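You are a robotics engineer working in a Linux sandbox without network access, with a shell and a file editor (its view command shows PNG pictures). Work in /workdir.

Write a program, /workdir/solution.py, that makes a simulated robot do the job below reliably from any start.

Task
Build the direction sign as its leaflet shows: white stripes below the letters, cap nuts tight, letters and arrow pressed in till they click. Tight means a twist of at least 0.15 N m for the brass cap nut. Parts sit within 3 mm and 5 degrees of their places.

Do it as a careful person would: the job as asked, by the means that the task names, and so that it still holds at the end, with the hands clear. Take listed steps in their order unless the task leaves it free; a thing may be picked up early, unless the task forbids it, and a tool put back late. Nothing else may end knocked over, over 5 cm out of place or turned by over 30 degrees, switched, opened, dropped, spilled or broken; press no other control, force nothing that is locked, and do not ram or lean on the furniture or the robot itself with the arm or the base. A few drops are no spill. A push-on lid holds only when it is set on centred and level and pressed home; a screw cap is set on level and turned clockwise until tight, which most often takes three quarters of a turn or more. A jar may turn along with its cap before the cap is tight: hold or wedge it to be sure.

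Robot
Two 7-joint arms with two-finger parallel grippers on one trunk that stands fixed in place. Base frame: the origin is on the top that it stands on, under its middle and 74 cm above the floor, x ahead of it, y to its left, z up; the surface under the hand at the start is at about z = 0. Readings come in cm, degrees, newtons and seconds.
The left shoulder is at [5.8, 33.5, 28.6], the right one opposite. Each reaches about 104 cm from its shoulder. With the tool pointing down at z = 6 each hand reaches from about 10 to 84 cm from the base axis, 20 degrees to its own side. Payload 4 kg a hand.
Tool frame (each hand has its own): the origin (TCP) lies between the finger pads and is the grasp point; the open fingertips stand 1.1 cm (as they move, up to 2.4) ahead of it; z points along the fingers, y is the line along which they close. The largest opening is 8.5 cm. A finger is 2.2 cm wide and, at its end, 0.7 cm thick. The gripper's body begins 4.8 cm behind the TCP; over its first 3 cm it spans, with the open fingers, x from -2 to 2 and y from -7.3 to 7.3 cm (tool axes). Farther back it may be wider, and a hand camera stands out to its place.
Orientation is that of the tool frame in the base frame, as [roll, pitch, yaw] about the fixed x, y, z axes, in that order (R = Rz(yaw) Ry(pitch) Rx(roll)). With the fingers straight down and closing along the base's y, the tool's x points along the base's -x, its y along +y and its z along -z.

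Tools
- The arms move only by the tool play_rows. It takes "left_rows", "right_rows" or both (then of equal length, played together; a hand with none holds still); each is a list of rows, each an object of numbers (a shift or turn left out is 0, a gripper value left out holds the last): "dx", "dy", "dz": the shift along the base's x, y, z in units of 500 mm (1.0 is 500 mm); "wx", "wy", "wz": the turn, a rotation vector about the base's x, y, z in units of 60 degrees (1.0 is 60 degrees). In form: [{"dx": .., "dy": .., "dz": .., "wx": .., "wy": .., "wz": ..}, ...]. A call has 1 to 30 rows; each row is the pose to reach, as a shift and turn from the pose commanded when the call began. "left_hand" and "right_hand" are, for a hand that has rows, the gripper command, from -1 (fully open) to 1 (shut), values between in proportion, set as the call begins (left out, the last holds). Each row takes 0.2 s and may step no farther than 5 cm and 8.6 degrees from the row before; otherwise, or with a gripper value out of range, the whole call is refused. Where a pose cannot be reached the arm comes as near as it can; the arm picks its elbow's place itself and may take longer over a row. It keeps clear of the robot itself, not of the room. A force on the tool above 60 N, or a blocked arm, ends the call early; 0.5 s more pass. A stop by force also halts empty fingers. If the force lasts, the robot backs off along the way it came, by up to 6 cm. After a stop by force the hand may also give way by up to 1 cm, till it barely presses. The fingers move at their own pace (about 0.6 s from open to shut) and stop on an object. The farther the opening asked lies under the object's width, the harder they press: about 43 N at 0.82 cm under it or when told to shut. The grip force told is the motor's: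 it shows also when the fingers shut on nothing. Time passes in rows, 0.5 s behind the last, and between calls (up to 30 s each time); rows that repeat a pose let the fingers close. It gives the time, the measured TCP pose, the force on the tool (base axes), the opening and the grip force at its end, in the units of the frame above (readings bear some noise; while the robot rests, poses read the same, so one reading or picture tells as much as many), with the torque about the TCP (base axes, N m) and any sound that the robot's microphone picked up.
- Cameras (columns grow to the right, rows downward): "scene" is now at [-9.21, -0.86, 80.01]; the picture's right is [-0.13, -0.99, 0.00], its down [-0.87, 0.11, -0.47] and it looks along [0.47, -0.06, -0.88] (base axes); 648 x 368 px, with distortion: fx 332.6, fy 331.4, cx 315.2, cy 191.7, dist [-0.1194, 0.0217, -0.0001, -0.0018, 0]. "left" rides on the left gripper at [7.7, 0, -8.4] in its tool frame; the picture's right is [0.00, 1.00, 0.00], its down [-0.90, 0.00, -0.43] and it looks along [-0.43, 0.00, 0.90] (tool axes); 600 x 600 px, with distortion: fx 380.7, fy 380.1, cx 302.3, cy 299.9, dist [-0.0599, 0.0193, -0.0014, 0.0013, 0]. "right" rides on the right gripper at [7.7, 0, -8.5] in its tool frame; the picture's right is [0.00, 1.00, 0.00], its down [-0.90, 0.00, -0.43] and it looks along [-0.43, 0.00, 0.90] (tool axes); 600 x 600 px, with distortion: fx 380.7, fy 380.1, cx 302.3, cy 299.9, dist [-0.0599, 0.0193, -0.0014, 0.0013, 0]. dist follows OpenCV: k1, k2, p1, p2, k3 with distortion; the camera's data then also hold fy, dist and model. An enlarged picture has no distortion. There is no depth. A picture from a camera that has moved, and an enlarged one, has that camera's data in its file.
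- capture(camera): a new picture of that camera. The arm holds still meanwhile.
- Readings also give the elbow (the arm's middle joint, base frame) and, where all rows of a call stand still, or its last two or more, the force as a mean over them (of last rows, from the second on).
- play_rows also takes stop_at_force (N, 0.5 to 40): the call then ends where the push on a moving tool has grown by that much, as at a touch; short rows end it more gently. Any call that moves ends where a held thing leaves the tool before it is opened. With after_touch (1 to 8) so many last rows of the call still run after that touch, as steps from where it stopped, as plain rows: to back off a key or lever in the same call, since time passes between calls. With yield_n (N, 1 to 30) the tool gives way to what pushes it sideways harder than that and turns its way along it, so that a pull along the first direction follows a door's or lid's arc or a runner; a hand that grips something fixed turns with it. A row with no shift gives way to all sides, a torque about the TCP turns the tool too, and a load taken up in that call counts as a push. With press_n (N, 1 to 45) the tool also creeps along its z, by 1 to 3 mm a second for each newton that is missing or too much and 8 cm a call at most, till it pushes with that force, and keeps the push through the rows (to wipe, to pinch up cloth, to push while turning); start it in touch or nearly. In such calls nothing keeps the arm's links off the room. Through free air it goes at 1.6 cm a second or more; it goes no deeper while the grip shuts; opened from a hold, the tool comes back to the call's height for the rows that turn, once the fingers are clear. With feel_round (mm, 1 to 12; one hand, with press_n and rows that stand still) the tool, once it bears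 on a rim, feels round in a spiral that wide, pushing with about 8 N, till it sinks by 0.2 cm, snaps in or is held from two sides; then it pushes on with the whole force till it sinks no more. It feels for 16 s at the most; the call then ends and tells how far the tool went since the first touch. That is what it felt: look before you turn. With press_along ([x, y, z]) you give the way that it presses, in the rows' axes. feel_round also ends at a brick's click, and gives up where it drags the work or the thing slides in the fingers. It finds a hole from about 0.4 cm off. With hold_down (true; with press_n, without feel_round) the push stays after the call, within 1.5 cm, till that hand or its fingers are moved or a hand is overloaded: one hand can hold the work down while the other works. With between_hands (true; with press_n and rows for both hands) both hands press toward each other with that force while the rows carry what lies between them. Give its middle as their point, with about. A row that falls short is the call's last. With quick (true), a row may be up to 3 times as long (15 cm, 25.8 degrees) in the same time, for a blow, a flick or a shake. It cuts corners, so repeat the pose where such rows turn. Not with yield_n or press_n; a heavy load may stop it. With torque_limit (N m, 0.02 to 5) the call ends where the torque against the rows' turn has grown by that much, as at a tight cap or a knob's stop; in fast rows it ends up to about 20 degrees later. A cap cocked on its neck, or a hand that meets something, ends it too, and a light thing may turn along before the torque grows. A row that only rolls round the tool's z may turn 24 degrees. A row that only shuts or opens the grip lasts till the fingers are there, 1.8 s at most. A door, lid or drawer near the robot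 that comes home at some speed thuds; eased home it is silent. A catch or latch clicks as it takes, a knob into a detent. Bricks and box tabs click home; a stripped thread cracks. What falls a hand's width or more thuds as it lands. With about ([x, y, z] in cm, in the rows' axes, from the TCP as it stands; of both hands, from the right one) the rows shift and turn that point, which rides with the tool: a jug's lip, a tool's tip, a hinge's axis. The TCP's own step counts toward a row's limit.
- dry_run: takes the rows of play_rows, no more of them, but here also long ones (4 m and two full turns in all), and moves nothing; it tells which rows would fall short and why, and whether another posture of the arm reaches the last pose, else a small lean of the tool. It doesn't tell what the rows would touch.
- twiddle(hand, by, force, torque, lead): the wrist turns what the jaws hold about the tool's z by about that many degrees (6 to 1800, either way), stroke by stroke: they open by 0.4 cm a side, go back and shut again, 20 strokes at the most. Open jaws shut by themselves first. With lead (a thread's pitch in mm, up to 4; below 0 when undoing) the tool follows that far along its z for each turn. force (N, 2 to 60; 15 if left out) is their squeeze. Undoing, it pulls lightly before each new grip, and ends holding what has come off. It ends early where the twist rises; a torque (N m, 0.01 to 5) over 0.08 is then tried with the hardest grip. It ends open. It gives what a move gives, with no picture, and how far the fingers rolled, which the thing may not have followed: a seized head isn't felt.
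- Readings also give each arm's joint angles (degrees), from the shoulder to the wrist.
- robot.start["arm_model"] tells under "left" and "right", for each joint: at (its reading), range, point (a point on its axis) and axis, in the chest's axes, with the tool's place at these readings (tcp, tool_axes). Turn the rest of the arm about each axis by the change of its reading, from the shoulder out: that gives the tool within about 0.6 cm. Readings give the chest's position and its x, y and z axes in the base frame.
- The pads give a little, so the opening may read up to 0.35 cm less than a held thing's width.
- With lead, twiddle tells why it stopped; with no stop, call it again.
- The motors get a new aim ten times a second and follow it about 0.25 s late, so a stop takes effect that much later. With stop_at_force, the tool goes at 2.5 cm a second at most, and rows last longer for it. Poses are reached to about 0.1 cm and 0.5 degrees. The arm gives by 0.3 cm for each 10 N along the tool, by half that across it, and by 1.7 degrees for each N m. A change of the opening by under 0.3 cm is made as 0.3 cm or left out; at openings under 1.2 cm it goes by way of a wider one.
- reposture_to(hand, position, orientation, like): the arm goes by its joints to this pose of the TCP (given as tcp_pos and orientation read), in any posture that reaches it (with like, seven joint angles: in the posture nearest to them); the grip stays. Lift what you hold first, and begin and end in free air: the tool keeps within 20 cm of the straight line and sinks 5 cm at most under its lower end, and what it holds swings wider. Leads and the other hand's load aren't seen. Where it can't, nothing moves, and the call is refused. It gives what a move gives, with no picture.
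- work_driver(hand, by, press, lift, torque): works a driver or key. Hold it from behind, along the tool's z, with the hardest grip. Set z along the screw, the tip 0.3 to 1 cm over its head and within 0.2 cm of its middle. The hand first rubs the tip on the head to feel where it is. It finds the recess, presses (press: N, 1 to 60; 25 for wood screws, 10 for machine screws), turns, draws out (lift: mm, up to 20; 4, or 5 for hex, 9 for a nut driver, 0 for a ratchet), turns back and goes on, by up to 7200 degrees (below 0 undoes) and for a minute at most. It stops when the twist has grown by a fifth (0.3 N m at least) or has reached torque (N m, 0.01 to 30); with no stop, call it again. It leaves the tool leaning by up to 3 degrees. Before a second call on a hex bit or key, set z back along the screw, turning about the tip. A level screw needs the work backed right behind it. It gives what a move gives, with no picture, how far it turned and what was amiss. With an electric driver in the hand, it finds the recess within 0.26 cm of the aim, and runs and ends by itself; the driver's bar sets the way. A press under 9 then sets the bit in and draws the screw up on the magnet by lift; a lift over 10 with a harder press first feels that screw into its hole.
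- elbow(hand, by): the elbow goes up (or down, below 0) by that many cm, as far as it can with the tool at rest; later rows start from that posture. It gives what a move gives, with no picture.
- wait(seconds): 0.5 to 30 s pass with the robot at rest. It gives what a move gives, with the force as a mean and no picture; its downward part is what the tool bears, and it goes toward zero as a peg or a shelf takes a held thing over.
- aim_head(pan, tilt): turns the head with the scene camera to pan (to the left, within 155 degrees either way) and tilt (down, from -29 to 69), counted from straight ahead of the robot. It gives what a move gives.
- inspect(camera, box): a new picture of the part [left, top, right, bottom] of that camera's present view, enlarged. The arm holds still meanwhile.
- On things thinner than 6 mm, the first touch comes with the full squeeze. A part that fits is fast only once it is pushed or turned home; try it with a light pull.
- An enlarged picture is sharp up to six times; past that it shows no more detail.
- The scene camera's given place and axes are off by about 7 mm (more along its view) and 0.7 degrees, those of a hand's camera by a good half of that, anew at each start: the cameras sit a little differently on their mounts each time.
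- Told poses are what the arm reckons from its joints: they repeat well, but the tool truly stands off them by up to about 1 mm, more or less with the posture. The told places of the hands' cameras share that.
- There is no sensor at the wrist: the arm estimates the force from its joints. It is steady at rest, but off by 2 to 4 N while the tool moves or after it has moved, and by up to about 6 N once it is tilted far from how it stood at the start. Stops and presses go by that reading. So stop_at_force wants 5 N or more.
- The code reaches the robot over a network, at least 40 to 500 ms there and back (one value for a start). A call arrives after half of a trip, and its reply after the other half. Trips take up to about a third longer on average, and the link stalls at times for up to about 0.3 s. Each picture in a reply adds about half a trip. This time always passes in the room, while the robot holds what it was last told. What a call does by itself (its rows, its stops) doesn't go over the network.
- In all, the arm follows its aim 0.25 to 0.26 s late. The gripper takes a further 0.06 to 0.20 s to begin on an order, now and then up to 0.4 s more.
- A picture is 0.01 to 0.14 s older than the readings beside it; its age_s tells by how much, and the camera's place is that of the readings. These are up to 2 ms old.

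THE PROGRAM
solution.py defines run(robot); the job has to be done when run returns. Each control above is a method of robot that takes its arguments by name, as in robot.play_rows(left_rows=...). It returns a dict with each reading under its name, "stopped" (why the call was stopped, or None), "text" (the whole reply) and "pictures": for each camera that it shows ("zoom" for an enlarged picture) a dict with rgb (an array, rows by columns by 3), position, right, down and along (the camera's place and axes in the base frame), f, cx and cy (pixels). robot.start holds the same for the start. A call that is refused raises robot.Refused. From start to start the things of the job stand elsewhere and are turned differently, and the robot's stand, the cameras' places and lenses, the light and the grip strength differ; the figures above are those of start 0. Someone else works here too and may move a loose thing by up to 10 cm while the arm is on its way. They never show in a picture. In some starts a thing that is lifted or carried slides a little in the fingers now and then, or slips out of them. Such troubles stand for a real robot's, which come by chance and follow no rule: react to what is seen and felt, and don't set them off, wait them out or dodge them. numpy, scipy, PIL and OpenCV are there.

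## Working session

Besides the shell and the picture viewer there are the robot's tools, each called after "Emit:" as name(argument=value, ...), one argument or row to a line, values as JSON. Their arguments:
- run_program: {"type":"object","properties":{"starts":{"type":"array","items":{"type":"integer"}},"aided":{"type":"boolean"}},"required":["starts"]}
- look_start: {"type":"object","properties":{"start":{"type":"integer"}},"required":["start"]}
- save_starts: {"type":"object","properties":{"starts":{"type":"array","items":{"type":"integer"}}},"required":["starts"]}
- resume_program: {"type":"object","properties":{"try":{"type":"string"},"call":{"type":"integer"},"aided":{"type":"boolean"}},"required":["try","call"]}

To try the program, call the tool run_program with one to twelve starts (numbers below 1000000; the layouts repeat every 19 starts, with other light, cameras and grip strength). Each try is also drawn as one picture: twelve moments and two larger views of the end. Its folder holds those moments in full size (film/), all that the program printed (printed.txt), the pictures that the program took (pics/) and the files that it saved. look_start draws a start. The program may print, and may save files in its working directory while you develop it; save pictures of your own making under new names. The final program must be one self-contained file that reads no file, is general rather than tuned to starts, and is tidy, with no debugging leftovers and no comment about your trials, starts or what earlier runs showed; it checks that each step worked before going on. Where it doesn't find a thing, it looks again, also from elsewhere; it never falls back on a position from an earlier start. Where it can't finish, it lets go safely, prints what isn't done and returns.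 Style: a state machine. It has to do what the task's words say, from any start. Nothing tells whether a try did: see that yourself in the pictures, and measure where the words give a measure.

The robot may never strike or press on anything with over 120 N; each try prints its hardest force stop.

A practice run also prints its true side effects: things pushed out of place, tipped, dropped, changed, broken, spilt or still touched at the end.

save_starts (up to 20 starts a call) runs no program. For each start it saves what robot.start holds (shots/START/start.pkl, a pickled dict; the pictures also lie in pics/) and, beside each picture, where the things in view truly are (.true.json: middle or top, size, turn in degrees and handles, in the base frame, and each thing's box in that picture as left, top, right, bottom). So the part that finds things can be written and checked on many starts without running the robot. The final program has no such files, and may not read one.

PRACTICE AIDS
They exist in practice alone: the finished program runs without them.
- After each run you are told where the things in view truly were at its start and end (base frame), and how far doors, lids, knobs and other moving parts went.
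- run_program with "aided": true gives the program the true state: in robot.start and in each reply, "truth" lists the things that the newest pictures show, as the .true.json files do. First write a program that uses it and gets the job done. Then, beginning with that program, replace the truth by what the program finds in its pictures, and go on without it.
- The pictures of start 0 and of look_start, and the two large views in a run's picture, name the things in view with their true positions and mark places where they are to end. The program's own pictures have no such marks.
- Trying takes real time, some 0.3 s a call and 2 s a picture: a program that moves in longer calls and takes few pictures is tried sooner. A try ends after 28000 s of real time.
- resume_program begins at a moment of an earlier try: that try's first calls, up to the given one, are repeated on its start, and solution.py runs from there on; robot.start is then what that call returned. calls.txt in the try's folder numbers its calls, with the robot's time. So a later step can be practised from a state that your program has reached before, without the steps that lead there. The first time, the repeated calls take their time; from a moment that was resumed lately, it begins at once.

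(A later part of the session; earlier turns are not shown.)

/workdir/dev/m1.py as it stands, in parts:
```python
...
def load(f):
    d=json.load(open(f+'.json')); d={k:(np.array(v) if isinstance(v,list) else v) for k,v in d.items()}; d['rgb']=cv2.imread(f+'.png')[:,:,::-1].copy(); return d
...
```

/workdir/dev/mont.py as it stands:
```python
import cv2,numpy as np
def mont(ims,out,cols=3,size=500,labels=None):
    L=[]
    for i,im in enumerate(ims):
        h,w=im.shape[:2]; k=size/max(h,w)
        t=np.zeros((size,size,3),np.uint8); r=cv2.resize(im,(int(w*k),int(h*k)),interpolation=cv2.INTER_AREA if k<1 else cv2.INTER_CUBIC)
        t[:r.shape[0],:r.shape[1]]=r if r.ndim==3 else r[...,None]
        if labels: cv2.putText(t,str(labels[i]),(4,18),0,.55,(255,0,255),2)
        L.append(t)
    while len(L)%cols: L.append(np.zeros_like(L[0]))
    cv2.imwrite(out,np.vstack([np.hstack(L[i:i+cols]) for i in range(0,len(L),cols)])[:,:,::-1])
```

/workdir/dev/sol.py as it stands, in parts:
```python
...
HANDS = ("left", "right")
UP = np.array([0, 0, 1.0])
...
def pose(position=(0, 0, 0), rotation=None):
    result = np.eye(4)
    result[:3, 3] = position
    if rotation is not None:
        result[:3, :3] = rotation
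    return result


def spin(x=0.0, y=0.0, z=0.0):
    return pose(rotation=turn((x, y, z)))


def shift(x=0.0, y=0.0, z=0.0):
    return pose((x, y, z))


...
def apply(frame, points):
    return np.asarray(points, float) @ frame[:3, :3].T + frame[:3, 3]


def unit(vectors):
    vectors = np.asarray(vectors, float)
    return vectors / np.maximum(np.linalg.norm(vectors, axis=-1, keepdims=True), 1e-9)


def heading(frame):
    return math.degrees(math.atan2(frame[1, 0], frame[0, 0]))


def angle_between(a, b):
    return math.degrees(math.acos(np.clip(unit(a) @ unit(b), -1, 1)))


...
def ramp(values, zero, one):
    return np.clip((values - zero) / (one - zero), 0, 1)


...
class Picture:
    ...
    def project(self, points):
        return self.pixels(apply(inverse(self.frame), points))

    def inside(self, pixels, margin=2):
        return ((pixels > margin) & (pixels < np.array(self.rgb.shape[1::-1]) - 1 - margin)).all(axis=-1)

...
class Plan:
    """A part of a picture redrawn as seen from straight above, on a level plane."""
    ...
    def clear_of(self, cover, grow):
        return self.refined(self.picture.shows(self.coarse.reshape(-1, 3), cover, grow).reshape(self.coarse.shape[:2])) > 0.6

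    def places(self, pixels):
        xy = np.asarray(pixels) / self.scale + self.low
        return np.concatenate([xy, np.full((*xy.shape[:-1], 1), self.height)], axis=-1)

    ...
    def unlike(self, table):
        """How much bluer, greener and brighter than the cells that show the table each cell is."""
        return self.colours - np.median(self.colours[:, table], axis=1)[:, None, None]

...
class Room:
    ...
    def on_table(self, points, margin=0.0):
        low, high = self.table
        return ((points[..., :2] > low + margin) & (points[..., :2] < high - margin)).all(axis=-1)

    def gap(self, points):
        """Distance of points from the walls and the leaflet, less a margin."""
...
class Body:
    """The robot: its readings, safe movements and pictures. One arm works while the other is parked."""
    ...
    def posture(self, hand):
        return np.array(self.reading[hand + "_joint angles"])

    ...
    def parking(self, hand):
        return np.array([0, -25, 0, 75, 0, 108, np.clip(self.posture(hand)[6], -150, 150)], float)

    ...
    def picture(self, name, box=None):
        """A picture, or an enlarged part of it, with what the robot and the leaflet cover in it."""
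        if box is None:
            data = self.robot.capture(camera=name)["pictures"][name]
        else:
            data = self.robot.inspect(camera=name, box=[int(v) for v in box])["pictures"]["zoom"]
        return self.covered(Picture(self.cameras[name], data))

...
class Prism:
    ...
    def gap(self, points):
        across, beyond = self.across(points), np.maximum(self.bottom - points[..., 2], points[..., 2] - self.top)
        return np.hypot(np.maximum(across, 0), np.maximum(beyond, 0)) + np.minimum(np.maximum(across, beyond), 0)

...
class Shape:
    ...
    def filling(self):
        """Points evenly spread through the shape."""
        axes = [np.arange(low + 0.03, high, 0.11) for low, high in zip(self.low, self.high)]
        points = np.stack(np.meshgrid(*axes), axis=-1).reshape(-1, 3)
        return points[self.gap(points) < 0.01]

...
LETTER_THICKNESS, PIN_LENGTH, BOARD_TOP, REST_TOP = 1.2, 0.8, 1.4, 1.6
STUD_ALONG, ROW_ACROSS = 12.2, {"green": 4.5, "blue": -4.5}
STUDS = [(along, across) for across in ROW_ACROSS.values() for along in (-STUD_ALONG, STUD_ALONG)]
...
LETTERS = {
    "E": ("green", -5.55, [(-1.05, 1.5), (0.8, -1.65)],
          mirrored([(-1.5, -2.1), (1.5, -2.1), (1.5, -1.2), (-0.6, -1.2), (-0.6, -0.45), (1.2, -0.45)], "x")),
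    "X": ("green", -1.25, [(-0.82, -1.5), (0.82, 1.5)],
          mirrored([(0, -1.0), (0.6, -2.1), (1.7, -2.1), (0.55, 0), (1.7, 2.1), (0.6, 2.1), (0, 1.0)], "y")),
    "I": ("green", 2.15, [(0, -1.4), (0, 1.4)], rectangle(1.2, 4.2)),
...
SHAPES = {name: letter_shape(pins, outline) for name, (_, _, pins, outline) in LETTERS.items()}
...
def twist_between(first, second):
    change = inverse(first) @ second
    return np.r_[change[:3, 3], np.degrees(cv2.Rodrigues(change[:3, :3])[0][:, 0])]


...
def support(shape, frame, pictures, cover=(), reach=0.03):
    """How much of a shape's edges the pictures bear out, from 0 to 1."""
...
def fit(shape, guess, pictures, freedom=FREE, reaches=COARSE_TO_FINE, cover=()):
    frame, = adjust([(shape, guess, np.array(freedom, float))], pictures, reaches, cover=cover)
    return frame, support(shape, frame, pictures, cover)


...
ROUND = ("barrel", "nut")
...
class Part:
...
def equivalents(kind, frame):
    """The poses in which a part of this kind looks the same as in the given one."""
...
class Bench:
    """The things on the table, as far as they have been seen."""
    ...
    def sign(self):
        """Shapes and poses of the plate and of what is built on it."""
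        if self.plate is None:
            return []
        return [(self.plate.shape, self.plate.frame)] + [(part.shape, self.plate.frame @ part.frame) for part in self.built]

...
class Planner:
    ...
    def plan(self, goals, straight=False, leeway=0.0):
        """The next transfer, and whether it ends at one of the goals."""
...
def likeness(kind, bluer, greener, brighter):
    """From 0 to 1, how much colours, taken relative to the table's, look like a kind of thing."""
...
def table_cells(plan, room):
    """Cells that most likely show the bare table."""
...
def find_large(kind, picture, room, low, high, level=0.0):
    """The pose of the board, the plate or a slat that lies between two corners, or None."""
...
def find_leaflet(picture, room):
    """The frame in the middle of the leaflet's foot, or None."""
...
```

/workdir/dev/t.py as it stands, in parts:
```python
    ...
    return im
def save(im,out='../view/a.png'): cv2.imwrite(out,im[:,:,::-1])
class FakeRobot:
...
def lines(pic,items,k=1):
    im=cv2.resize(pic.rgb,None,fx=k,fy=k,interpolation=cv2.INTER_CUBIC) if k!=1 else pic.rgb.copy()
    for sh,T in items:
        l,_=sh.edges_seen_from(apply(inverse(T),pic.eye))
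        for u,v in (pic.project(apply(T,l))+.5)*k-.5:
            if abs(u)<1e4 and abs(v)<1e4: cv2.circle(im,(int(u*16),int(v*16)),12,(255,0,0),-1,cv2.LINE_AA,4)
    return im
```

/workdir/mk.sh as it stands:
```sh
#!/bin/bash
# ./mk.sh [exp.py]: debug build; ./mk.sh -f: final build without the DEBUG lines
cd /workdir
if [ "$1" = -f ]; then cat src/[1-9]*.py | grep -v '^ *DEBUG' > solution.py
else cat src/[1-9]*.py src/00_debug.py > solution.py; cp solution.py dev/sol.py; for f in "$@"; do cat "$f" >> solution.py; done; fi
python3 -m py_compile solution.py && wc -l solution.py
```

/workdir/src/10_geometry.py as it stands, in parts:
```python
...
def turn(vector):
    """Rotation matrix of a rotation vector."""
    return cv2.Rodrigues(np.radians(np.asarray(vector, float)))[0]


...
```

View /workdir/view/a.png

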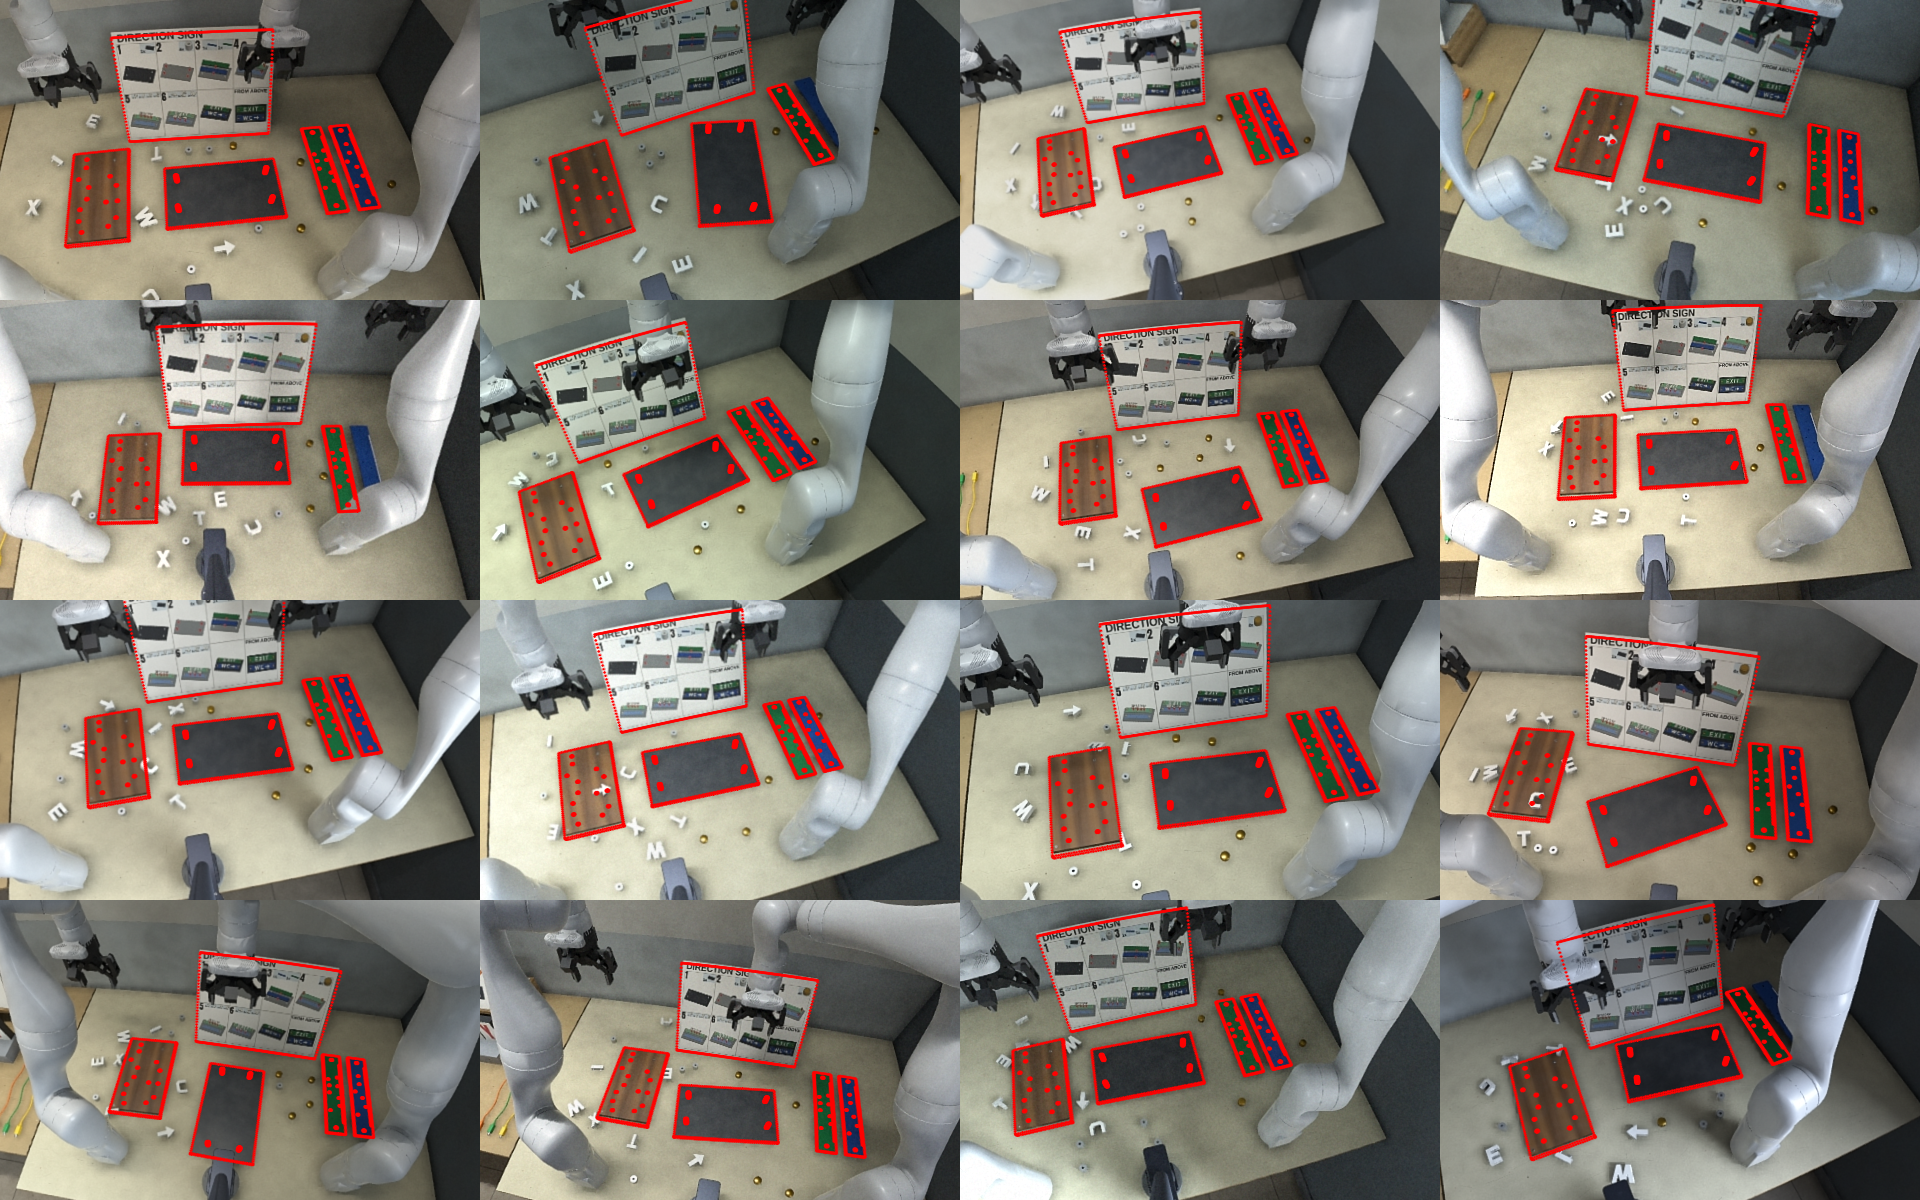

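```bash
cd /workdir; cat > src/62_small.py <<'EOF'

# ---------------------------------------------------------------- finding the small parts

KIT = {"barrel": 4, "nut": 4, **dict.fromkeys(LETTERS, 1)}


def lying_poses(kind):
    """The ways that a part can lie on a level top, with its middle over the origin; the usual ones first."""
    shape = SHAPES[kind]
    if kind in ROUND:
        downs = [-UP, np.array([1.0, 0, 0])]
    else:
        hull, weight = ConvexHull(shape.corners).equations, shape.filling.mean(axis=0)
        downs = [] if kind in ("I", "T", "W", "C") else [-UP]
        for plane in hull[np.argsort(hull[:, 2])]:
            foot = weight - (plane[:3] @ weight + plane[3]) * plane[:3]
            if (hull[:, :3] @ foot + hull[:, 3]).max() < 0.005 and all(angle_between(plane[:3], down) > 8 for down in downs):
                downs.append(plane[:3])
    poses = []
    for down in downs:
        axis = np.cross(down, -UP) if abs(down[2]) < 0.9999 else np.array([0, 1.0, 0])
        frame = spin(*unit(axis) * angle_between(down, -UP)) @ shift(*-shape.middle)
        poses.append(shift(z=-apply(frame, shape.corners)[:, 2].min()) @ frame)
    return poses


LYING = {kind: lying_poses(kind) for kind in KIT}


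def brought_down(part, frame, eye, bench):
    """The pose moved along the line of sight until the part rests on the table or on a thing."""
    ray = unit(apply(frame, part.shape.middle) - eye)
    points = apply(frame, part.shape.edges[:, :3])
    steps = np.arange(-6, 3, 0.1)
    gaps = bench.gap(points + steps[:, None, None] * ray, part, 0.5).min(axis=1)
    touching = np.flatnonzero(gaps < 0)
    if not len(touching) or touching[0] == 0:
        return frame
    k = touching[0]
    return pose(ray * np.interp(0, gaps[[k, k - 1]], steps[[k, k - 1]])) @ frame


class Spotter:
    """Looks for small parts in one picture."""

    def __init__(self, picture, bench, room, low, high):
        self.picture, self.bench = picture, bench
        self.plan = plan = Plan(picture, low, high, 1.0, 8)
        self.open = plan.visible & room.on_table(plan.places(np.moveaxis(np.indices((plan.rows, plan.columns))[::-1], 0, -1)), -2)
        table = table_cells(plan, room)
        if table.sum() < 200:
            self.open[:] = False
            table = ~self.open
        colours = plan.unlike(table)
        dark = ~plan.clear_of([(part.shape, part.frame) for part in bench.loose if part.kind in ROW_ACROSS] + bench.sign()[:1], 0.3)
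        white = likeness("white", *colours) * np.where(dark, ramp(colours[2], -0.35, -0.1), 1)
        brass = cv2.morphologyEx(likeness("nut", *colours), cv2.MORPH_CLOSE, np.ones((7, 7)))
        self.evidence = {"white": white.astype(np.float32), "brass": brass.astype(np.float32)}
        for shape, frame in bench.sign()[1:] + [(SHAPES["stud"], frame @ shift(*stud)) for _, frame in bench.sign()[:1] for stud in STUDS]:
            if shape.radius < 4:
                self.explain(shape, frame)

    def outline(self, shape, frame):
        """The cells that a part covers, as a small mask and the place of its corner."""
        pixels = np.round(self.plan.pixels(apply(frame, shape.skin))).astype(int)
        corner = pixels.min(axis=0) - 1
        mask = np.zeros(pixels.max(axis=0)[::-1] - corner[::-1] + 2, np.uint8)
        mask[pixels[:, 1] - corner[1], pixels[:, 0] - corner[0]] = 1
        return cv2.morphologyEx(mask, cv2.MORPH_CLOSE, np.ones((3, 3)), borderValue=0), corner

    def cells(self, shape, frame):
        mask, corner = self.outline(shape, frame)
        return cv2.warpAffine(mask, np.float32([(1, 0, corner[0]), (0, 1, corner[1])]), self.open.shape[::-1])

    def explain(self, shape, frame):
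        covered = cv2.dilate(self.cells(shape, frame), np.ones((5, 5))) > 0
        for evidence in self.evidence.values():
            evidence[covered] = np.minimum(evidence[covered], 0.45)

    def blobs(self):
        """Middles and colours of the patches that nothing explains and that show as a whole, the largest first."""
        found = []
        closed = cv2.dilate((~self.open).astype(np.uint8), np.ones((3, 3)), borderValue=1) > 0
        for colour, evidence in self.evidence.items():
            mask = cv2.morphologyEx(((evidence > 0.5) & self.open).astype(np.uint8), cv2.MORPH_OPEN, np.ones((4, 4)))
            count, labels, stats, middles = cv2.connectedComponentsWithStats(mask)
            for k in range(1, count):
                area = stats[k, cv2.CC_STAT_AREA] / self.plan.scale ** 2
                if 1.2 < area < 70 and not closed[labels == k].any():
                    found.append((area, colour, stats[k, :4], self.plan.places(middles[k])))
        return sorted(found, key=lambda blob: -blob[0])

    def guesses(self, kinds, colour, box, middle, leaning):
        """Poses whose outlines match a patch, the best first."""
        left, top = np.maximum(box[:2] - 14, 0)
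        window = 2 * self.evidence[colour][top:box[1] + box[3] + 14, left:box[0] + box[2] + 14] - 1
        window = cv2.copyMakeBorder(window, *[24] * 4, cv2.BORDER_CONSTANT, value=-1)
        found = []
        for kind in kinds:
            ways = LYING[kind]
            if leaning:
                ways = [spin(z=-lean) @ spin(x=25) @ spin(z=lean) @ shift(z=PIN_LENGTH) for lean in range(0, 360, 45)]
            for number, way in enumerate(ways):
                for yaw in (0,) if kind in ROUND and not number else range(0, 360, 12):
                    frame = pose(middle * (1, 1, 0)) @ spin(z=yaw) @ way
                    mask, corner = self.outline(SHAPES[kind], frame)
                    if mask.shape[0] <= window.shape[0] and mask.shape[1] <= window.shape[1]:
                        _, score, _, pixel = cv2.minMaxLoc(cv2.matchTemplate(window, mask.astype(np.float32), cv2.TM_CCORR))
                        moved = (np.array(pixel) + (left - 24, top - 24) - corner) / self.plan.scale
                        found.append((score * (0.93 if number and not leaning else 1), kind, shift(*moved) @ frame))
        chosen = []
        for score, kind, frame in sorted(found, key=lambda guess: -guess[0]):
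            alike = [other for name, other in chosen if name == kind]
            if len(alike) < 3 and not any(np.linalg.norm(twist_between(other, same)[3:]) < 30
                                          for other in alike for same in equivalents(kind, frame)):
                chosen.append((kind, frame))
                if len(chosen) == 7:
                    break
        return chosen

    def judge(self, part, colour):
        """Fits a part to the picture. Returns how much of the patch it explains, or 0 if it is not there."""
        freedom = (1, 1, 0.3, 2, 2, 0.1) if part.kind in ROUND else (1, 1, 0.3, 15, 15, 30)
        frame = brought_down(part, part.frame, self.picture.eye, self.bench)
        frame, _ = fit(part.shape, frame, [self.picture], freedom, (0.2, 0.13, 0.08, 0.05, 0.03))
        part.frame = brought_down(part, frame, self.picture.eye, self.bench)
        edges = support(part.shape, frame, [self.picture])
        filled = self.evidence[colour][(self.cells(part.shape, frame) > 0) & self.open]
        DEBUG("   judge", part.kind, part.middle.round(1), round(heading(frame)), round(angle_between(frame[:3, 2], UP)), round(edges, 2), filled.mean().round(2), (2 * filled - 1).sum().round(), level=2)
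        if edges < 0.45 or not len(filled) or filled.mean() < 0.65:
            return 0.0
        return (2 * filled - 1).sum() * edges ** 2

    def parts(self, kinds, near=None, within=math.inf):
        """The parts of these kinds that the picture shows, apart from the ones explained before."""
        found, hopeless = [], []
        while True:
            blobs = [blob for blob in self.blobs() if not any(np.array_equal(blob[2], box) for box in hopeless)
                     and (near is None or np.linalg.norm(blob[3][:2] - near[:2]) < within)]
            if not blobs:
                return found
            area, colour, box, middle = blobs[0]
            wanted = [kind for kind in kinds if (kind == "nut") == (colour == "brass")]
            DEBUG("  blob", colour, middle.round(1), round(area, 1), level=2)
            best, worth = None, 0.0
            for leaning in (False, True):
                for kind, frame in self.guesses([kind for kind in wanted if not leaning or kind in LETTERS], colour, box, middle, leaning):
                    part = Part(kind, frame)
                    score = self.judge(part, colour)
                    if score > worth:
                        best, worth = part, score
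                if worth > 0.5 * area * self.plan.scale ** 2:
                    break
            DEBUG("  ->", best and best.kind, round(worth / area / 64, 2), level=2)
            if best:
                found.append(best)
                self.explain(best.shape, best.frame)
            else:
                hopeless.append(box)
EOF
cat > src/00_debug.py <<'EOF'

DEBUG_LEVEL = 1
def DEBUG(*a, level=1):
    if level <= DEBUG_LEVEL: print(*a)
EOF
./mk.sh; cd dev; cat >> t.py <<'EOF'
def footprint(picture,room):
    g=np.stack([*np.meshgrid(*[np.arange(l,h,1.5) for l,h in zip(*room.table)])],-1).reshape(-1,2); g=np.c_[g,np.ones(len(g))]
    g=g[picture.inside(picture.project(g))]
    return (g[:,:2].min(0)-1.5,g[:,:2].max(0)+1.5) if len(g)>10 else None
EOF
cat > t2.py <<'EOF'
from t import *
import sol,sys
for k,v in LYING.items(): print(k,[(round(angle_between(f[:3,2],UP)),round(apply(f,SHAPES[k].middle)[2],1)) for f in v])
ims=[]
for n in (0,4,11,15):
    R=pickle.load(open(f'../runs/008_start{n}/S.pkl','rb')); st=R['start']; b=Body(FakeRobot(st)); t=time.time()
    b.reading=dict(st); 
    for h in HANDS: b.reading[h+'_joint angles']=b.parking(h)
    p=b.covered(Picture(b.cameras['scene'],R['wide']))
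    B=find_large('board',p,b.room,(-5,-90),(80,80)); b.room.table=(B[:2,3]+(-42.1,-93.5),B[:2,3]+(38.2,32)); b.room.leaflet=find_leaflet(p,b.room)
    be=Bench(); be.fixtures=[Part('board',B)]; be.plate=Part('plate',find_large('plate',p,b.room,*b.room.table))
    for k in ('green','blue'):
        f=find_large(k,p,b.room,*b.room.table,level=1.6)
        if f is not None: be.loose.append(Part(k,f))
    for d in R['tiles']:
        q=b.covered(Picture(b.cameras['scene'],d)); fp=footprint(q,b.room)
        if fp is None: continue
        sp=Spotter(q,be,b.room,*fp)
        for o in be.loose:
            if o.kind in KIT: sp.explain(o.shape,o.frame)
        new=sp.parts(list(KIT)); be.loose+=new
        for o in new:
            u,v=q.project(o.middle).astype(int); im=cv2.copyMakeBorder(lines(q,[(o.shape,o.frame)],3),*[150]*4,0)
            c=im[v*3+150-110:v*3+150+110,u*3+150-110:u*3+150+110].copy(); cv2.putText(c,f"{n} {o.kind}",(2,16),0,.6,(255,0,255),2); ims.append(c)
    print(n,round(time.time()-t),[(o.kind,o.middle.round(1).tolist(),round(heading(o.frame)),round(angle_between(o.frame[:3,2],UP))) for o in be.loose])
mont(ims,'../view/a.png',12,160)
EOF
python3 t2.py
```

```text
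1446 solution.py
barrel [(0, np.float64(0.9)), (90, np.float64(0.9))]
nut [(0, np.float64(0.6)), (90, np.float64(1.1))]
E [(0, np.float64(1.4)), (19, np.float64(1.3)), (21, np.float64(1.4)), (54, np.float64(1.6)), (68, np.float64(1.6)), (68, np.float64(2.2)), (90, np.float64(2.1)), (90, np.float64(1.5)), (90, np.float64(1.5)), (90, np.float64(2.1)), (180, np.float64(0.6))]
X [(0, np.float64(1.4)), (19, np.float64(1.4)), (19, np.float64(1.4)), (59, np.float64(2.1)), (59, np.float64(2.1)), (90, np.float64(2.1)), (90, np.float64(1.7)), (90, np.float64(1.7)), (90, np.float64(2.1)), (180, np.float64(0.6))]
I [(0, np.float64(1.4)), (54, np.float64(2.1)), (54, np.float64(2.1)), (90, np.float64(2.1)), (90, np.float64(2.1)), (90, np.float64(0.6)), (90, np.float64(0.6)), (180, np.float64(0.6))]
T [(18, np.float64(1.2)), (54, np.float64(1.3)), (58, np.float64(1.3)), (59, np.float64(2.1)), (68, np.float64(2.2)), (90, np.float64(2.1)), (90, np.float64(1.1)), (90, np.float64(1.1)), (90, np.float64(2.1)), (180, np.float64(0.6))]
W [(13, np.float64(1.3)), (19, np.float64(1.4)), (62, np.float64(2.1)), (90, np.float64(2.1)), (90, np.float64(2.0)), (90, np.float64(2.0)), (90, np.float64(2.1)), (180, np.float64(0.6))]
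C [(16, np.float64(1.3)), (27, np.float64(1.5)), (46, np.float64(1.9)), (59, np.float64(1.7)), (62, np.float64(1.7)), (90, np.float64(2.1)), (90, np.float64(1.6)), (90, np.float64(2.1)), (90, np.float64(2.1)), (90, np.float64(2.1)), (90, np.float64(1.6)), (180, np.float64(0.6))]
arrow [(0, np.float64(1.4)), (24, np.float64(1.3)), (24, np.float64(1.3)), (61, np.float64(1.7)), (61, np.float64(1.7)), (90, np.float64(2.6)), (90, np.float64(1.6)), (90, np.float64(1.6)), (90, np.float64(1.6)), (90, np.float64(1.6)), (180, np.float64(0.6))]
large board 0.9
leaflet 0.87
large plate 0.91
large green 0.86
large blue 0.81
0 30 [('green', [36.5, -37.4, 1.9], 0, 0), ('blue', [36.4, -46.5, 1.9], 0, 0), ('E', [62.4, 28.1, 1.4], -114, 3), ('T', [47.2, 8.8, 1.2], 86, 16), ('I', [49.3, 38.2, 0.7], 160, 84), ('W', [27.2, 12.8, 1.3], -151, 13), ('X', [34.2, 43.2, 1.4], 86, 2), ('C', [6.7, 11.9, 1.3], 120, 14), ('nut', [47.4, -13.4, 1.1], -132, 89), ('nut', [39.4, -31.6, 1.1], 84, 91), ('barrel', [46.8, -6.3, 0.9], 0, 0), ('arrow', [16.7, -6.5, 1.4], -88, 4), ('barrel', [12.4, 2.2, 0.9], 0, 1), ('barrel', [20.8, -15.7, 0.9], 0, 1), ('nut', [29.0, -56.2, 1.1], -168, 88)]
large board 0.9
leaflet 0.84
large plate 0.93
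large green 0.78
large blue 0.55
4 28 [('green', [27.4, -37.8, 1.9], 1, 0), ('blue', [27.5, -46.8, 1.9], 1, 0), ('I', [46.0, 28.5, 0.7], 48, 87), ('barrel', [43.3, 23.2, 0.9], 0, 1), ('W', [15.8, 12.7, 1.5], -48, 17), ('T', [3.0, 12.4, 1.4], 38, 41), ('nut', [35.7, -30.0, 1.1], -145, 88), ('E', [17.8, -2.2, 1.4], -82, 3), ('C', [9.4, -10.8, 1.3], 25, 17), ('T', [12.2, 3.7, 1.2], -84, 17), ('barrel', [13.1, -18.0, 0.9], 0, 1), ('nut', [24.6, -32.6, 1.1], -156, 88), ('barrel', [6.2, 7.3, 0.9], 0, 1), ('nut', [14.6, -27.3, 1.1], -168, 88), ('arrow', [0.4, 12.6, 5.6], -159, 78)]
large board 0.81
leaflet 0.91
large plate 0.91
large green 0.88
large blue 0.88
11 21 [('green', [36.0, -23.1, 1.9], -1, 0), ('blue', [35.9, -32.1, 1.9], -1, 0), ('X', [53.9, 39.7, 1.3], 162, 1), ('arrow', [54.1, 50.4, 1.3], 168, 1), ('W', [34.2, 50.2, 1.3], 19, 13), ('E', [38.0, 28.7, 1.6], -59, 8), ('C', [26.2, 34.6, 2.7], -91, 1), ('T', [16.1, 35.7, 1.2], -73, 18), ('I', [33.2, 55.2, 0.6], -16, 90), ('I', [14.0, 27.5, 2.1], 128, 58), ('barrel', [14.2, 31.5, 0.9], 0, 1), ('nut', [31.7, -42.4, 0.6], 0, 0), ('nut', [18.5, -30.2, 1.1], -168, 91), ('nut', [19.3, -20.0, 1.1], 96, 91), ('nut', [11.1, -21.5, 1.1], 96, 89)]
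large board 0.91
leaflet 0.9
large plate 0.86
large green 0.8
large blue 0.86
15 28 [('green', [38.4, -53.4, 1.9], 1, 0), ('blue', [38.4, -62.5, 1.9], 0, 0), ('C', [46.7, 24.0, 1.3], 119, 16), ('X', [52.0, 16.4, 2.5], 174, 28), ('I', [50.1, 4.1, 3.5], 24, 48), ('E', [26.6, 25.3, 1.4], -83, 4), ('I', [20.1, 9.4, 1.4], 133, 7), ('barrel', [33.6, 22.1, 0.9], 0, 1), ('arrow', [19.7, -9.2, 1.4], 69, 3), ('nut', [20.2, -15.9, 1.1], 109, 88), ('barrel', [21.2, -32.8, 0.9], 0, 1), ('barrel', [15.9, -25.3, 0.9], -132, 90), ('nut', [47.1, -71.5, 1.1], -168, 87)]
```

View /workdir/view/a.png

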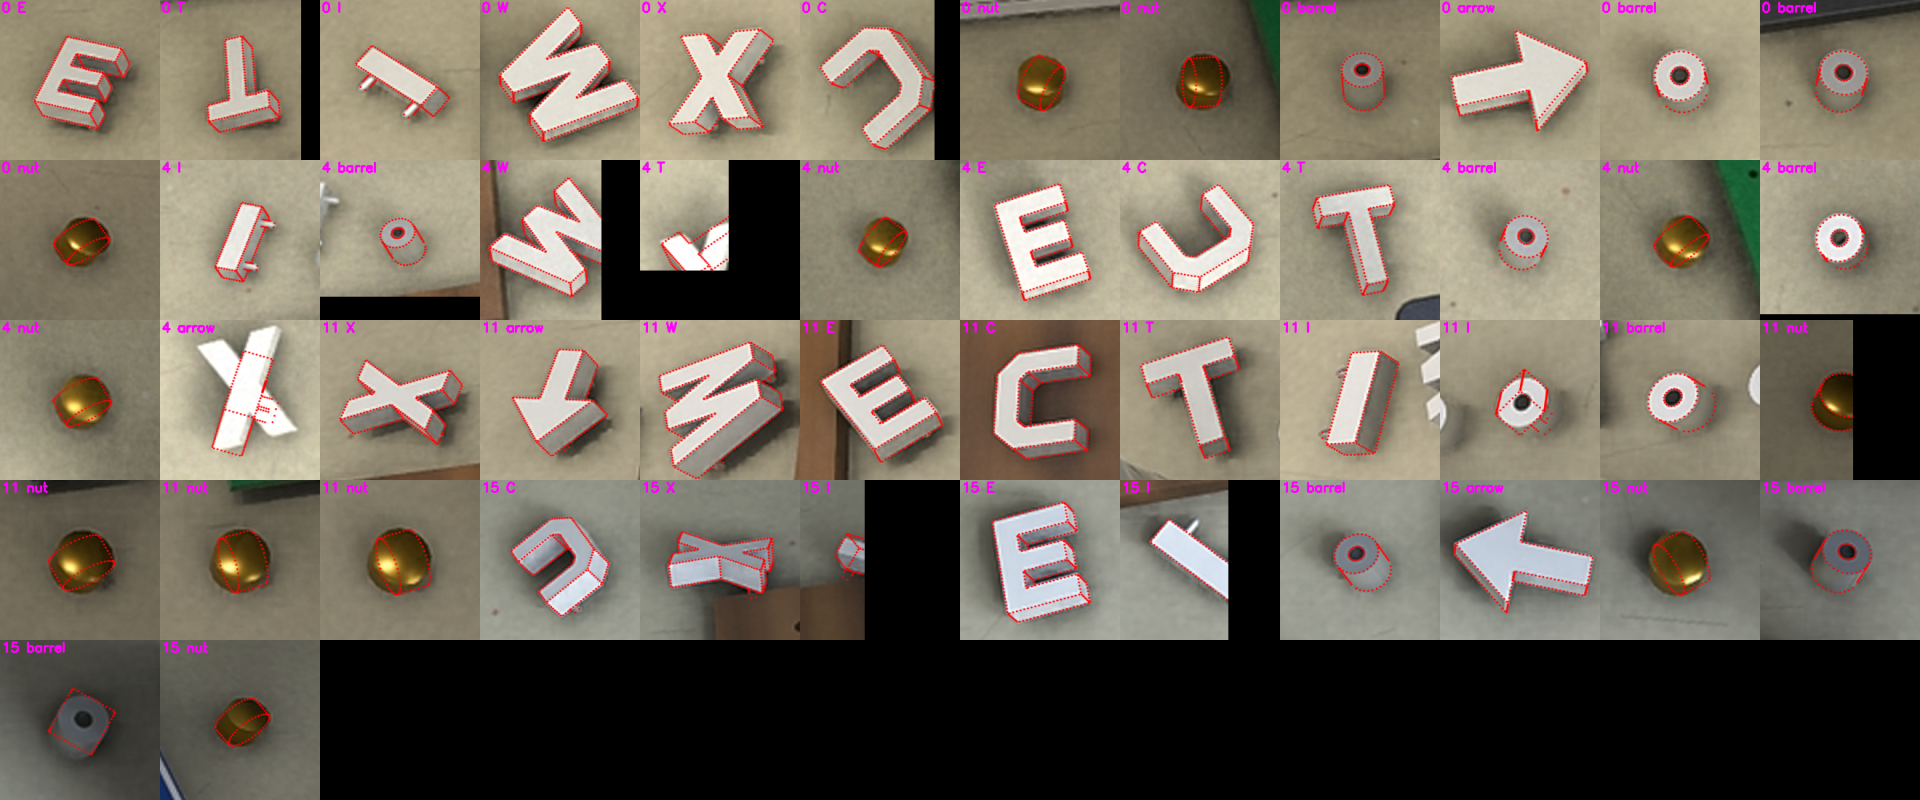

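```bash
cd /workdir; python3 - <<'EOF'
s=open('src/62_small.py').read()
a=s.index("def lying_poses"); b=s.index("def brought_down")
s=s[:a]+'''def lying_poses(kind):
    """The ways that a part can lie, with its middle over the origin: the usual, the leaning and the rare ones."""
    shape = SHAPES[kind]

    def resting(down):
        axis = np.cross(down, -UP) if abs(down[2]) < 0.9999 else np.array([0, 1.0, 0])
        frame = spin(*unit(axis) * angle_between(down, -UP)) @ shift(*-shape.middle)
        return shift(z=-apply(frame, shape.corners)[:, 2].min()) @ frame

    if kind in ROUND:
        return [resting(-UP)], [], [resting(np.array([1.0, 0, 0]))]
    hull, weight = ConvexHull(shape.corners).equations, shape.filling.mean(axis=0)
    downs = [-UP]
    for plane in hull:
        foot = weight - (plane[:3] @ weight + plane[3]) * plane[:3]
        if (hull[:, :3] @ foot + hull[:, 3]).max() < 0.005 and all(angle_between(plane[:3], down) > 8 for down in downs):
            downs.append(plane[:3])
    usual = [abs(down[0]) > 0.9 if kind == "I" else down[2] < -0.9 for down in downs]
    upright = np.array([1.0, 0, 0]) if kind == "I" else -UP
    leaning = [turn(upright * lean) @ turn((0, 27, 0)) @ upright for lean in range(0, 360, 45)]
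    return ([resting(down) for down, often in zip(downs, usual) if often], [resting(down) for down in leaning],
            [resting(down) for down, often in zip(downs, usual) if not often])


LYING = {kind: lying_poses(kind) for kind in KIT}


'''+s[b:]
s=s.replace("np.ones((3, 3)), borderValue=1) > 0","np.ones((7, 7)), borderValue=1) > 0")
a=s.index("            ways = LYING[kind]"); b=s.index("                    frame = pose(middle")
s=s[:a]+'''            for way in LYING[kind][rarity]:
                for yaw in (0,) if kind in ROUND and not rarity else range(0, 360, 12):
'''+s[b:]
s=s.replace("score * (0.93 if number and not leaning else 1)","score").replace("middle, leaning):","middle, rarity):")
a=s.index("            for leaning in (False"); b=s.index('            DEBUG("  ->"')
s=s[:a]+'''            for rarity, weight in enumerate((1, 0.95, 0.7)):
                for kind, frame in self.guesses(wanted, colour, box, middle, rarity):
                    part = Part(kind, frame)
                    edges, explained = self.judge(part, colour)
                    score = weight * edges * min(1.0, explained / area)
                    if score > worth:
                        best, worth = part, score
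                    if score > 0.85:
                        break
                if worth > 0.6:
                    break
'''+s[b:]
s=s.replace("round(worth / area / 64, 2)","round(worth, 2)")
s=s.replace('''Returns how much of the patch it explains, or 0 if it is not there."""''','''Returns how well its edges show and the area that it explains."""''')
s=s.replace('''        if edges < 0.45 or not len(filled) or filled.mean() < 0.65:
            return 0.0
        return (2 * filled - 1).sum() * edges ** 2
''','''        if edges < 0.4 or filled.sum() < (0.35 if part.kind == "barrel" else 0.7) * len(filled):
            return 0.0, 0.0
        return edges, np.sum(filled > 0.5) / self.plan.scale ** 2
''').replace("if len(chosen) == 7:","if len(chosen) == 5:")
s=s.replace("filled.mean().round(2), (2 * filled - 1).sum().round()","filled.mean().round(2), np.sum(filled > .5) / 64")
open('src/62_small.py','w').write(s)
EOF
./mk.sh; cd dev; sed -i 's/^for k,v in LYING.*$/sol.DEBUG_LEVEL=2/' t2.py; python3 t2.py > /tmp/o.txt; grep -A1 -B1 -- '->' /tmp/o.txt | grep -c judge;  grep -E -- '->|blob' /tmp/o.txt | paste - - | cut -c1-80 | head -80; grep -E '^[0-9]+ [0-9]+' /tmp/o.txt | cut -c1-10
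```

```text
1450 solution.py
57
  blob white [62.9 28.4  1. ] 18.6	  -> E 0.79
  blob white [47.  9.  1.] 10.4	  -> T 0.78
  blob white [49.2 38.2  1. ] 7.9	  -> I 0.78
  blob white [27.6 12.8  1. ] 20.4	  -> W 0.74
  blob white [34.6 43.6  1. ] 13.9	  -> X 0.77
  blob brass [ 47.7 -13.3   1. ] 4.2	  -> nut 0.92
  blob brass [ 39.6 -31.6   1. ] 4.2	  -> nut 0.9
  blob white [47.5 -6.2  1. ] 3.5	  -> barrel 0.65
  blob white [48.  -0.2  1. ] 3.4	  -> barrel 0.61
  blob white [ 46.2 -40.8   1. ] 1.9	  -> None 0.0
  blob white [17.  -6.5  1. ] 10.8	  -> arrow 0.77
  blob brass [ 19.7 -26.7   1. ] 3.7	  -> nut 0.88
  blob white [12.8  2.3  1. ] 3.6	  -> barrel 0.66
  blob white [ 21.2 -15.8   1. ] 3.4	  -> barrel 0.67
  blob white [ 6.9 12.   1. ] 9.2	  -> C 0.85
  blob white [ 37.1 -50.    1. ] 17.2	  -> None 0.0
  blob brass [ 29.2 -56.1   1. ] 4.2	  -> nut 0.88
  blob white [45.9 28.5  1. ] 9.2	  -> I 0.71
  blob white [43.9 23.5  1. ] 3.6	  -> barrel 0.54
  blob brass [ 35.8 -30.    1. ] 3.7	  -> nut 0.37
  blob white [16.2 13.   1. ] 18.3	  -> W 0.77
  blob white [18.1 -2.   1. ] 13.9	  -> E 0.82
  blob white [  9.5 -10.8   1. ] 10.0	  -> C 0.78
  blob white [13.   3.9  1. ] 8.0	  -> T 0.72
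  blob white [ 13.5 -18.    1. ] 3.5	  -> barrel 0.72
  blob brass [ 24.8 -32.6   1. ] 3.5	  -> nut 0.32
  blob white [6.4 7.4 1. ] 3.5	  -> barrel 0.49
  blob brass [ 14.8 -27.2   1. ] 3.3	  -> nut 0.34
  blob white [ 1.7 13.3  1. ] 10.3	  -> X 0.66
  blob white [54.4 40.1  1. ] 14.2	  -> X 0.78
  blob white [54.5 50.7  1. ] 14.0	  -> arrow 0.87
  blob white [57.6 31.5  1. ] 3.2	  -> barrel 0.61
  blob white [34.4 50.7  1. ] 19.9	  -> W 0.83
  blob white [38.6 29.2  1. ] 15.1	  -> E 0.78
  blob white [27.3 35.7  1. ] 11.7	  -> C 0.78
  blob white [33.4 55.5  1. ] 6.1	  -> I 0.81
  blob white [14.4 28.   1. ] 3.5	  -> barrel 0.54
  blob white [14.5 31.9  1. ] 3.4	  -> barrel 0.57
  blob brass [ 18.7 -30.2   1. ] 3.8	  -> nut 0.88
  blob brass [ 19.6 -19.8   1. ] 3.5	  -> nut 0.83
  blob brass [ 11.5 -21.3   1. ] 3.3	  -> nut 0.83
  blob brass [ 31.7 -42.1   1. ] 4.0	  -> nut 0.86
  blob white [46.9 24.1  1. ] 14.5	  -> C 0.69
  blob white [53.3 16.9  1. ] 13.5	  -> X 0.7
  blob white [26.9 25.6  1. ] 15.9	  -> E 0.7
  blob white [33.8 22.2  1. ] 4.4	  -> barrel 0.76
  blob white [52.   3.9  1. ] 11.2	  -> T 0.82
  blob white [20.1 -9.2  1. ] 10.5	  -> arrow 0.8
  blob white [20.4  9.5  1. ] 6.6	  -> I 0.7
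  blob brass [ 20.5 -15.7   1. ] 3.3	  -> nut 0.32
  blob white [ 21.6 -32.9   1. ] 3.3	  -> barrel 0.75
  blob white [ 16.1 -25.2   1. ] 2.9	  -> barrel 0.75
  blob white [ 17.2 -30.5   1. ] 2.5	  -> None 0.0
  blob white [ 38.9 -66.3   1. ] 17.5	  -> None 0.0
  blob white [ 38.5 -57.    1. ] 13.8	  -> None 0.0
  blob brass [ 47.2 -71.4   1. ] 4.8	  -> nut 0.92
  blob white [ 17.2 -30.5   1. ] 2.1	  -> barrel 0.29
0 14 [('gr
4 11 [('gr
11 10 [('g
15 15 [('g
```

View /workdir/view/a.png

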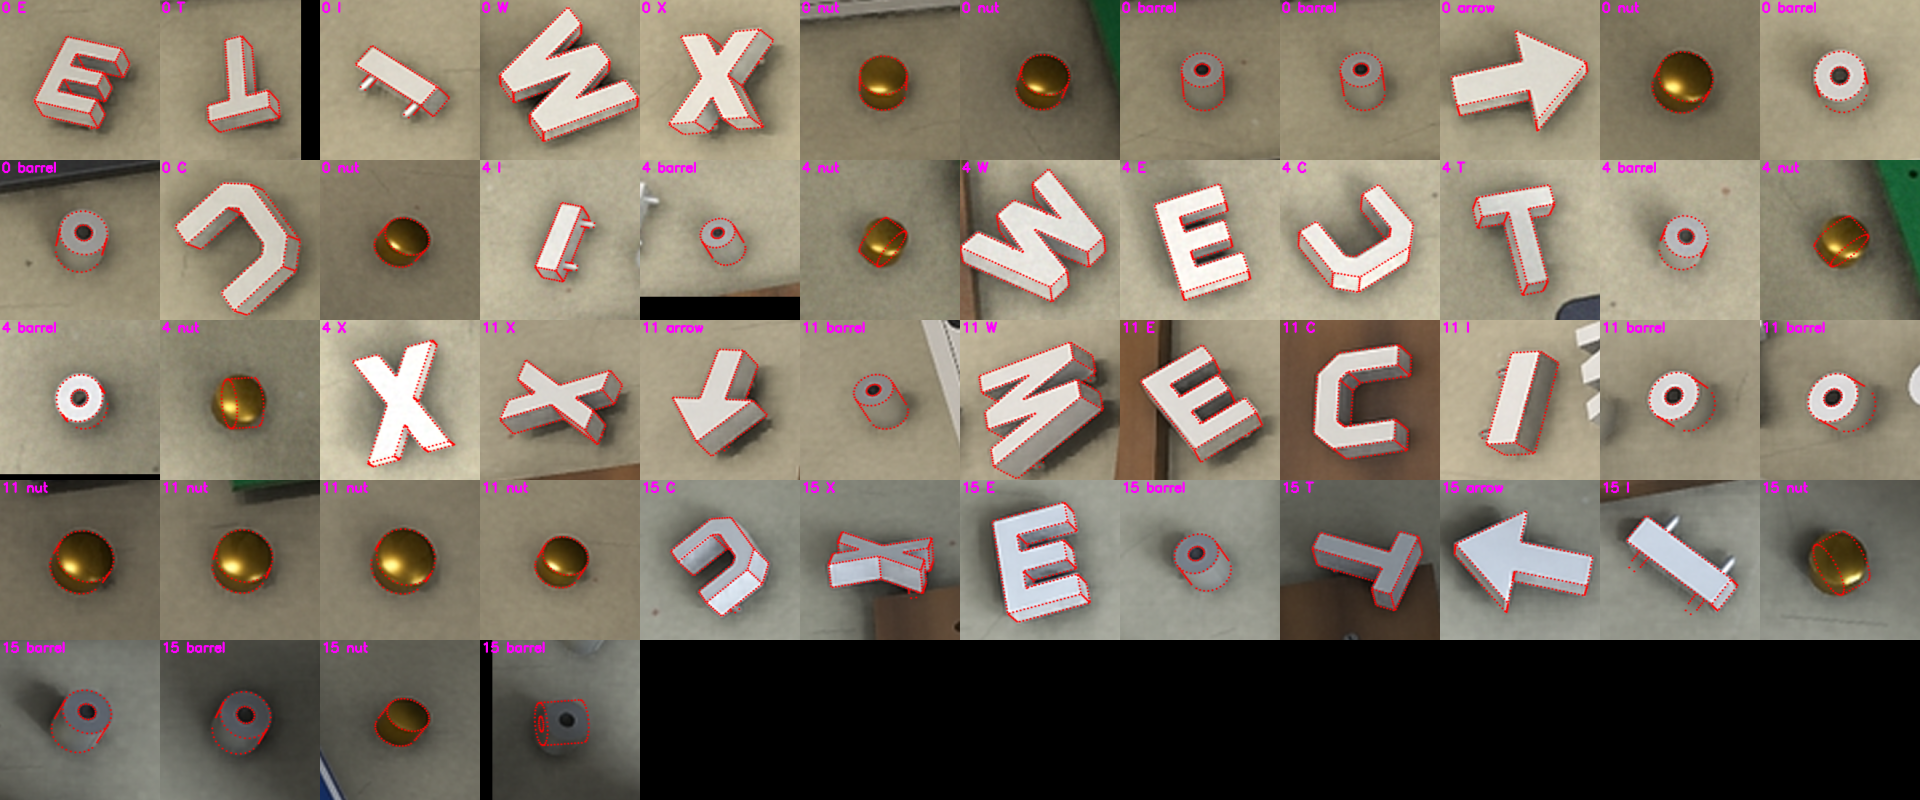

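```bash
cd /workdir; grep -A7 -E 'blob white \[20.4  9.5|blob brass \[ 24.8|blob white \[ 17.2 -30.5' /tmp/o.txt | cut -c1-90 | head -50
```

```text
  blob brass [ 24.8 -32.6   1. ] 3.5
   judge nut [ 24.8 -32.8   0.6] 0 1 0.87 0.69 3.546875
   judge nut [ 24.6 -32.6   1.1] -156 88 0.48 0.83 3.40625
   judge nut [ 24.6 -32.6   1.1] -156 92 0.47 0.83 3.40625
   judge nut [ 24.6 -32.6   1.1] -119 90 0.41 0.85 3.109375
  -> nut 0.32
  blob white [6.4 7.4 1. ] 3.5
   judge barrel [6.2 7.3 0.9] 0 1 0.56 0.86 3.078125
--
  blob white [20.4  9.5  1. ] 6.6
   judge I [20.3  9.5  0.7] 175 92 0.69 0.94 6.671875
   judge I [20.3  9.5  0.8] -28 83 0.79 0.86 5.8125
   judge T [20.1  9.3  1.3] -47 22 0.35 0.72 6.375
   judge T [20.1  9.4  1.5] 130 29 0.47 0.74 6.078125
   judge arrow [20.4  9.7  1.4] 43 9 0.5 0.65 6.5
  -> I 0.7
  blob brass [ 20.5 -15.7   1. ] 3.3
--
  blob white [ 17.2 -30.5   1. ] 2.5
   judge barrel [ 17.2 -30.8   0.9] 0 1 0.37 0.56 2.578125
   judge I [ 18.4 -31.3   0.7] -33 91 0.32 0.32 2.078125
   judge I [ 16.  -29.7   0.7] -155 80 0.22 0.28 2.078125
   judge I [ 17.4 -31.6   1.1] -50 95 0.27 0.34 2.484375
   judge T [ 18.3 -30.5   1.3] 85 17 0.28 0.31 2.421875
   judge I [ 17.7 -30.8   1.6] 136 91 0.3 0.4 2.171875
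   judge I [ 17.  -31.3   1.6] 136 87 0.29 0.39 2.140625
--
  blob white [ 17.2 -30.5   1. ] 2.1
   judge barrel [ 17.2 -30.8   0.9] 0 2 0.39 0.44 2.21875
   judge I [ 18.  -31.5   0.9] -117 109 0.29 0.27 2.125
   judge I [ 16.2 -29.5   1. ] -14 95 0.33 0.26 1.78125
   judge I [ 17.4 -31.6   1.1] 104 89 0.26 0.29 2.15625
   judge T [ 18.1 -30.4   1.6] 86 19 0.28 0.25 2.1875
   judge I [ 16.2 -29.5   1.6] 169 104 0.4 0.32 2.0
   judge I [ 16.  -29.8   1.6] 117 96 0.42 0.32 1.984375
```

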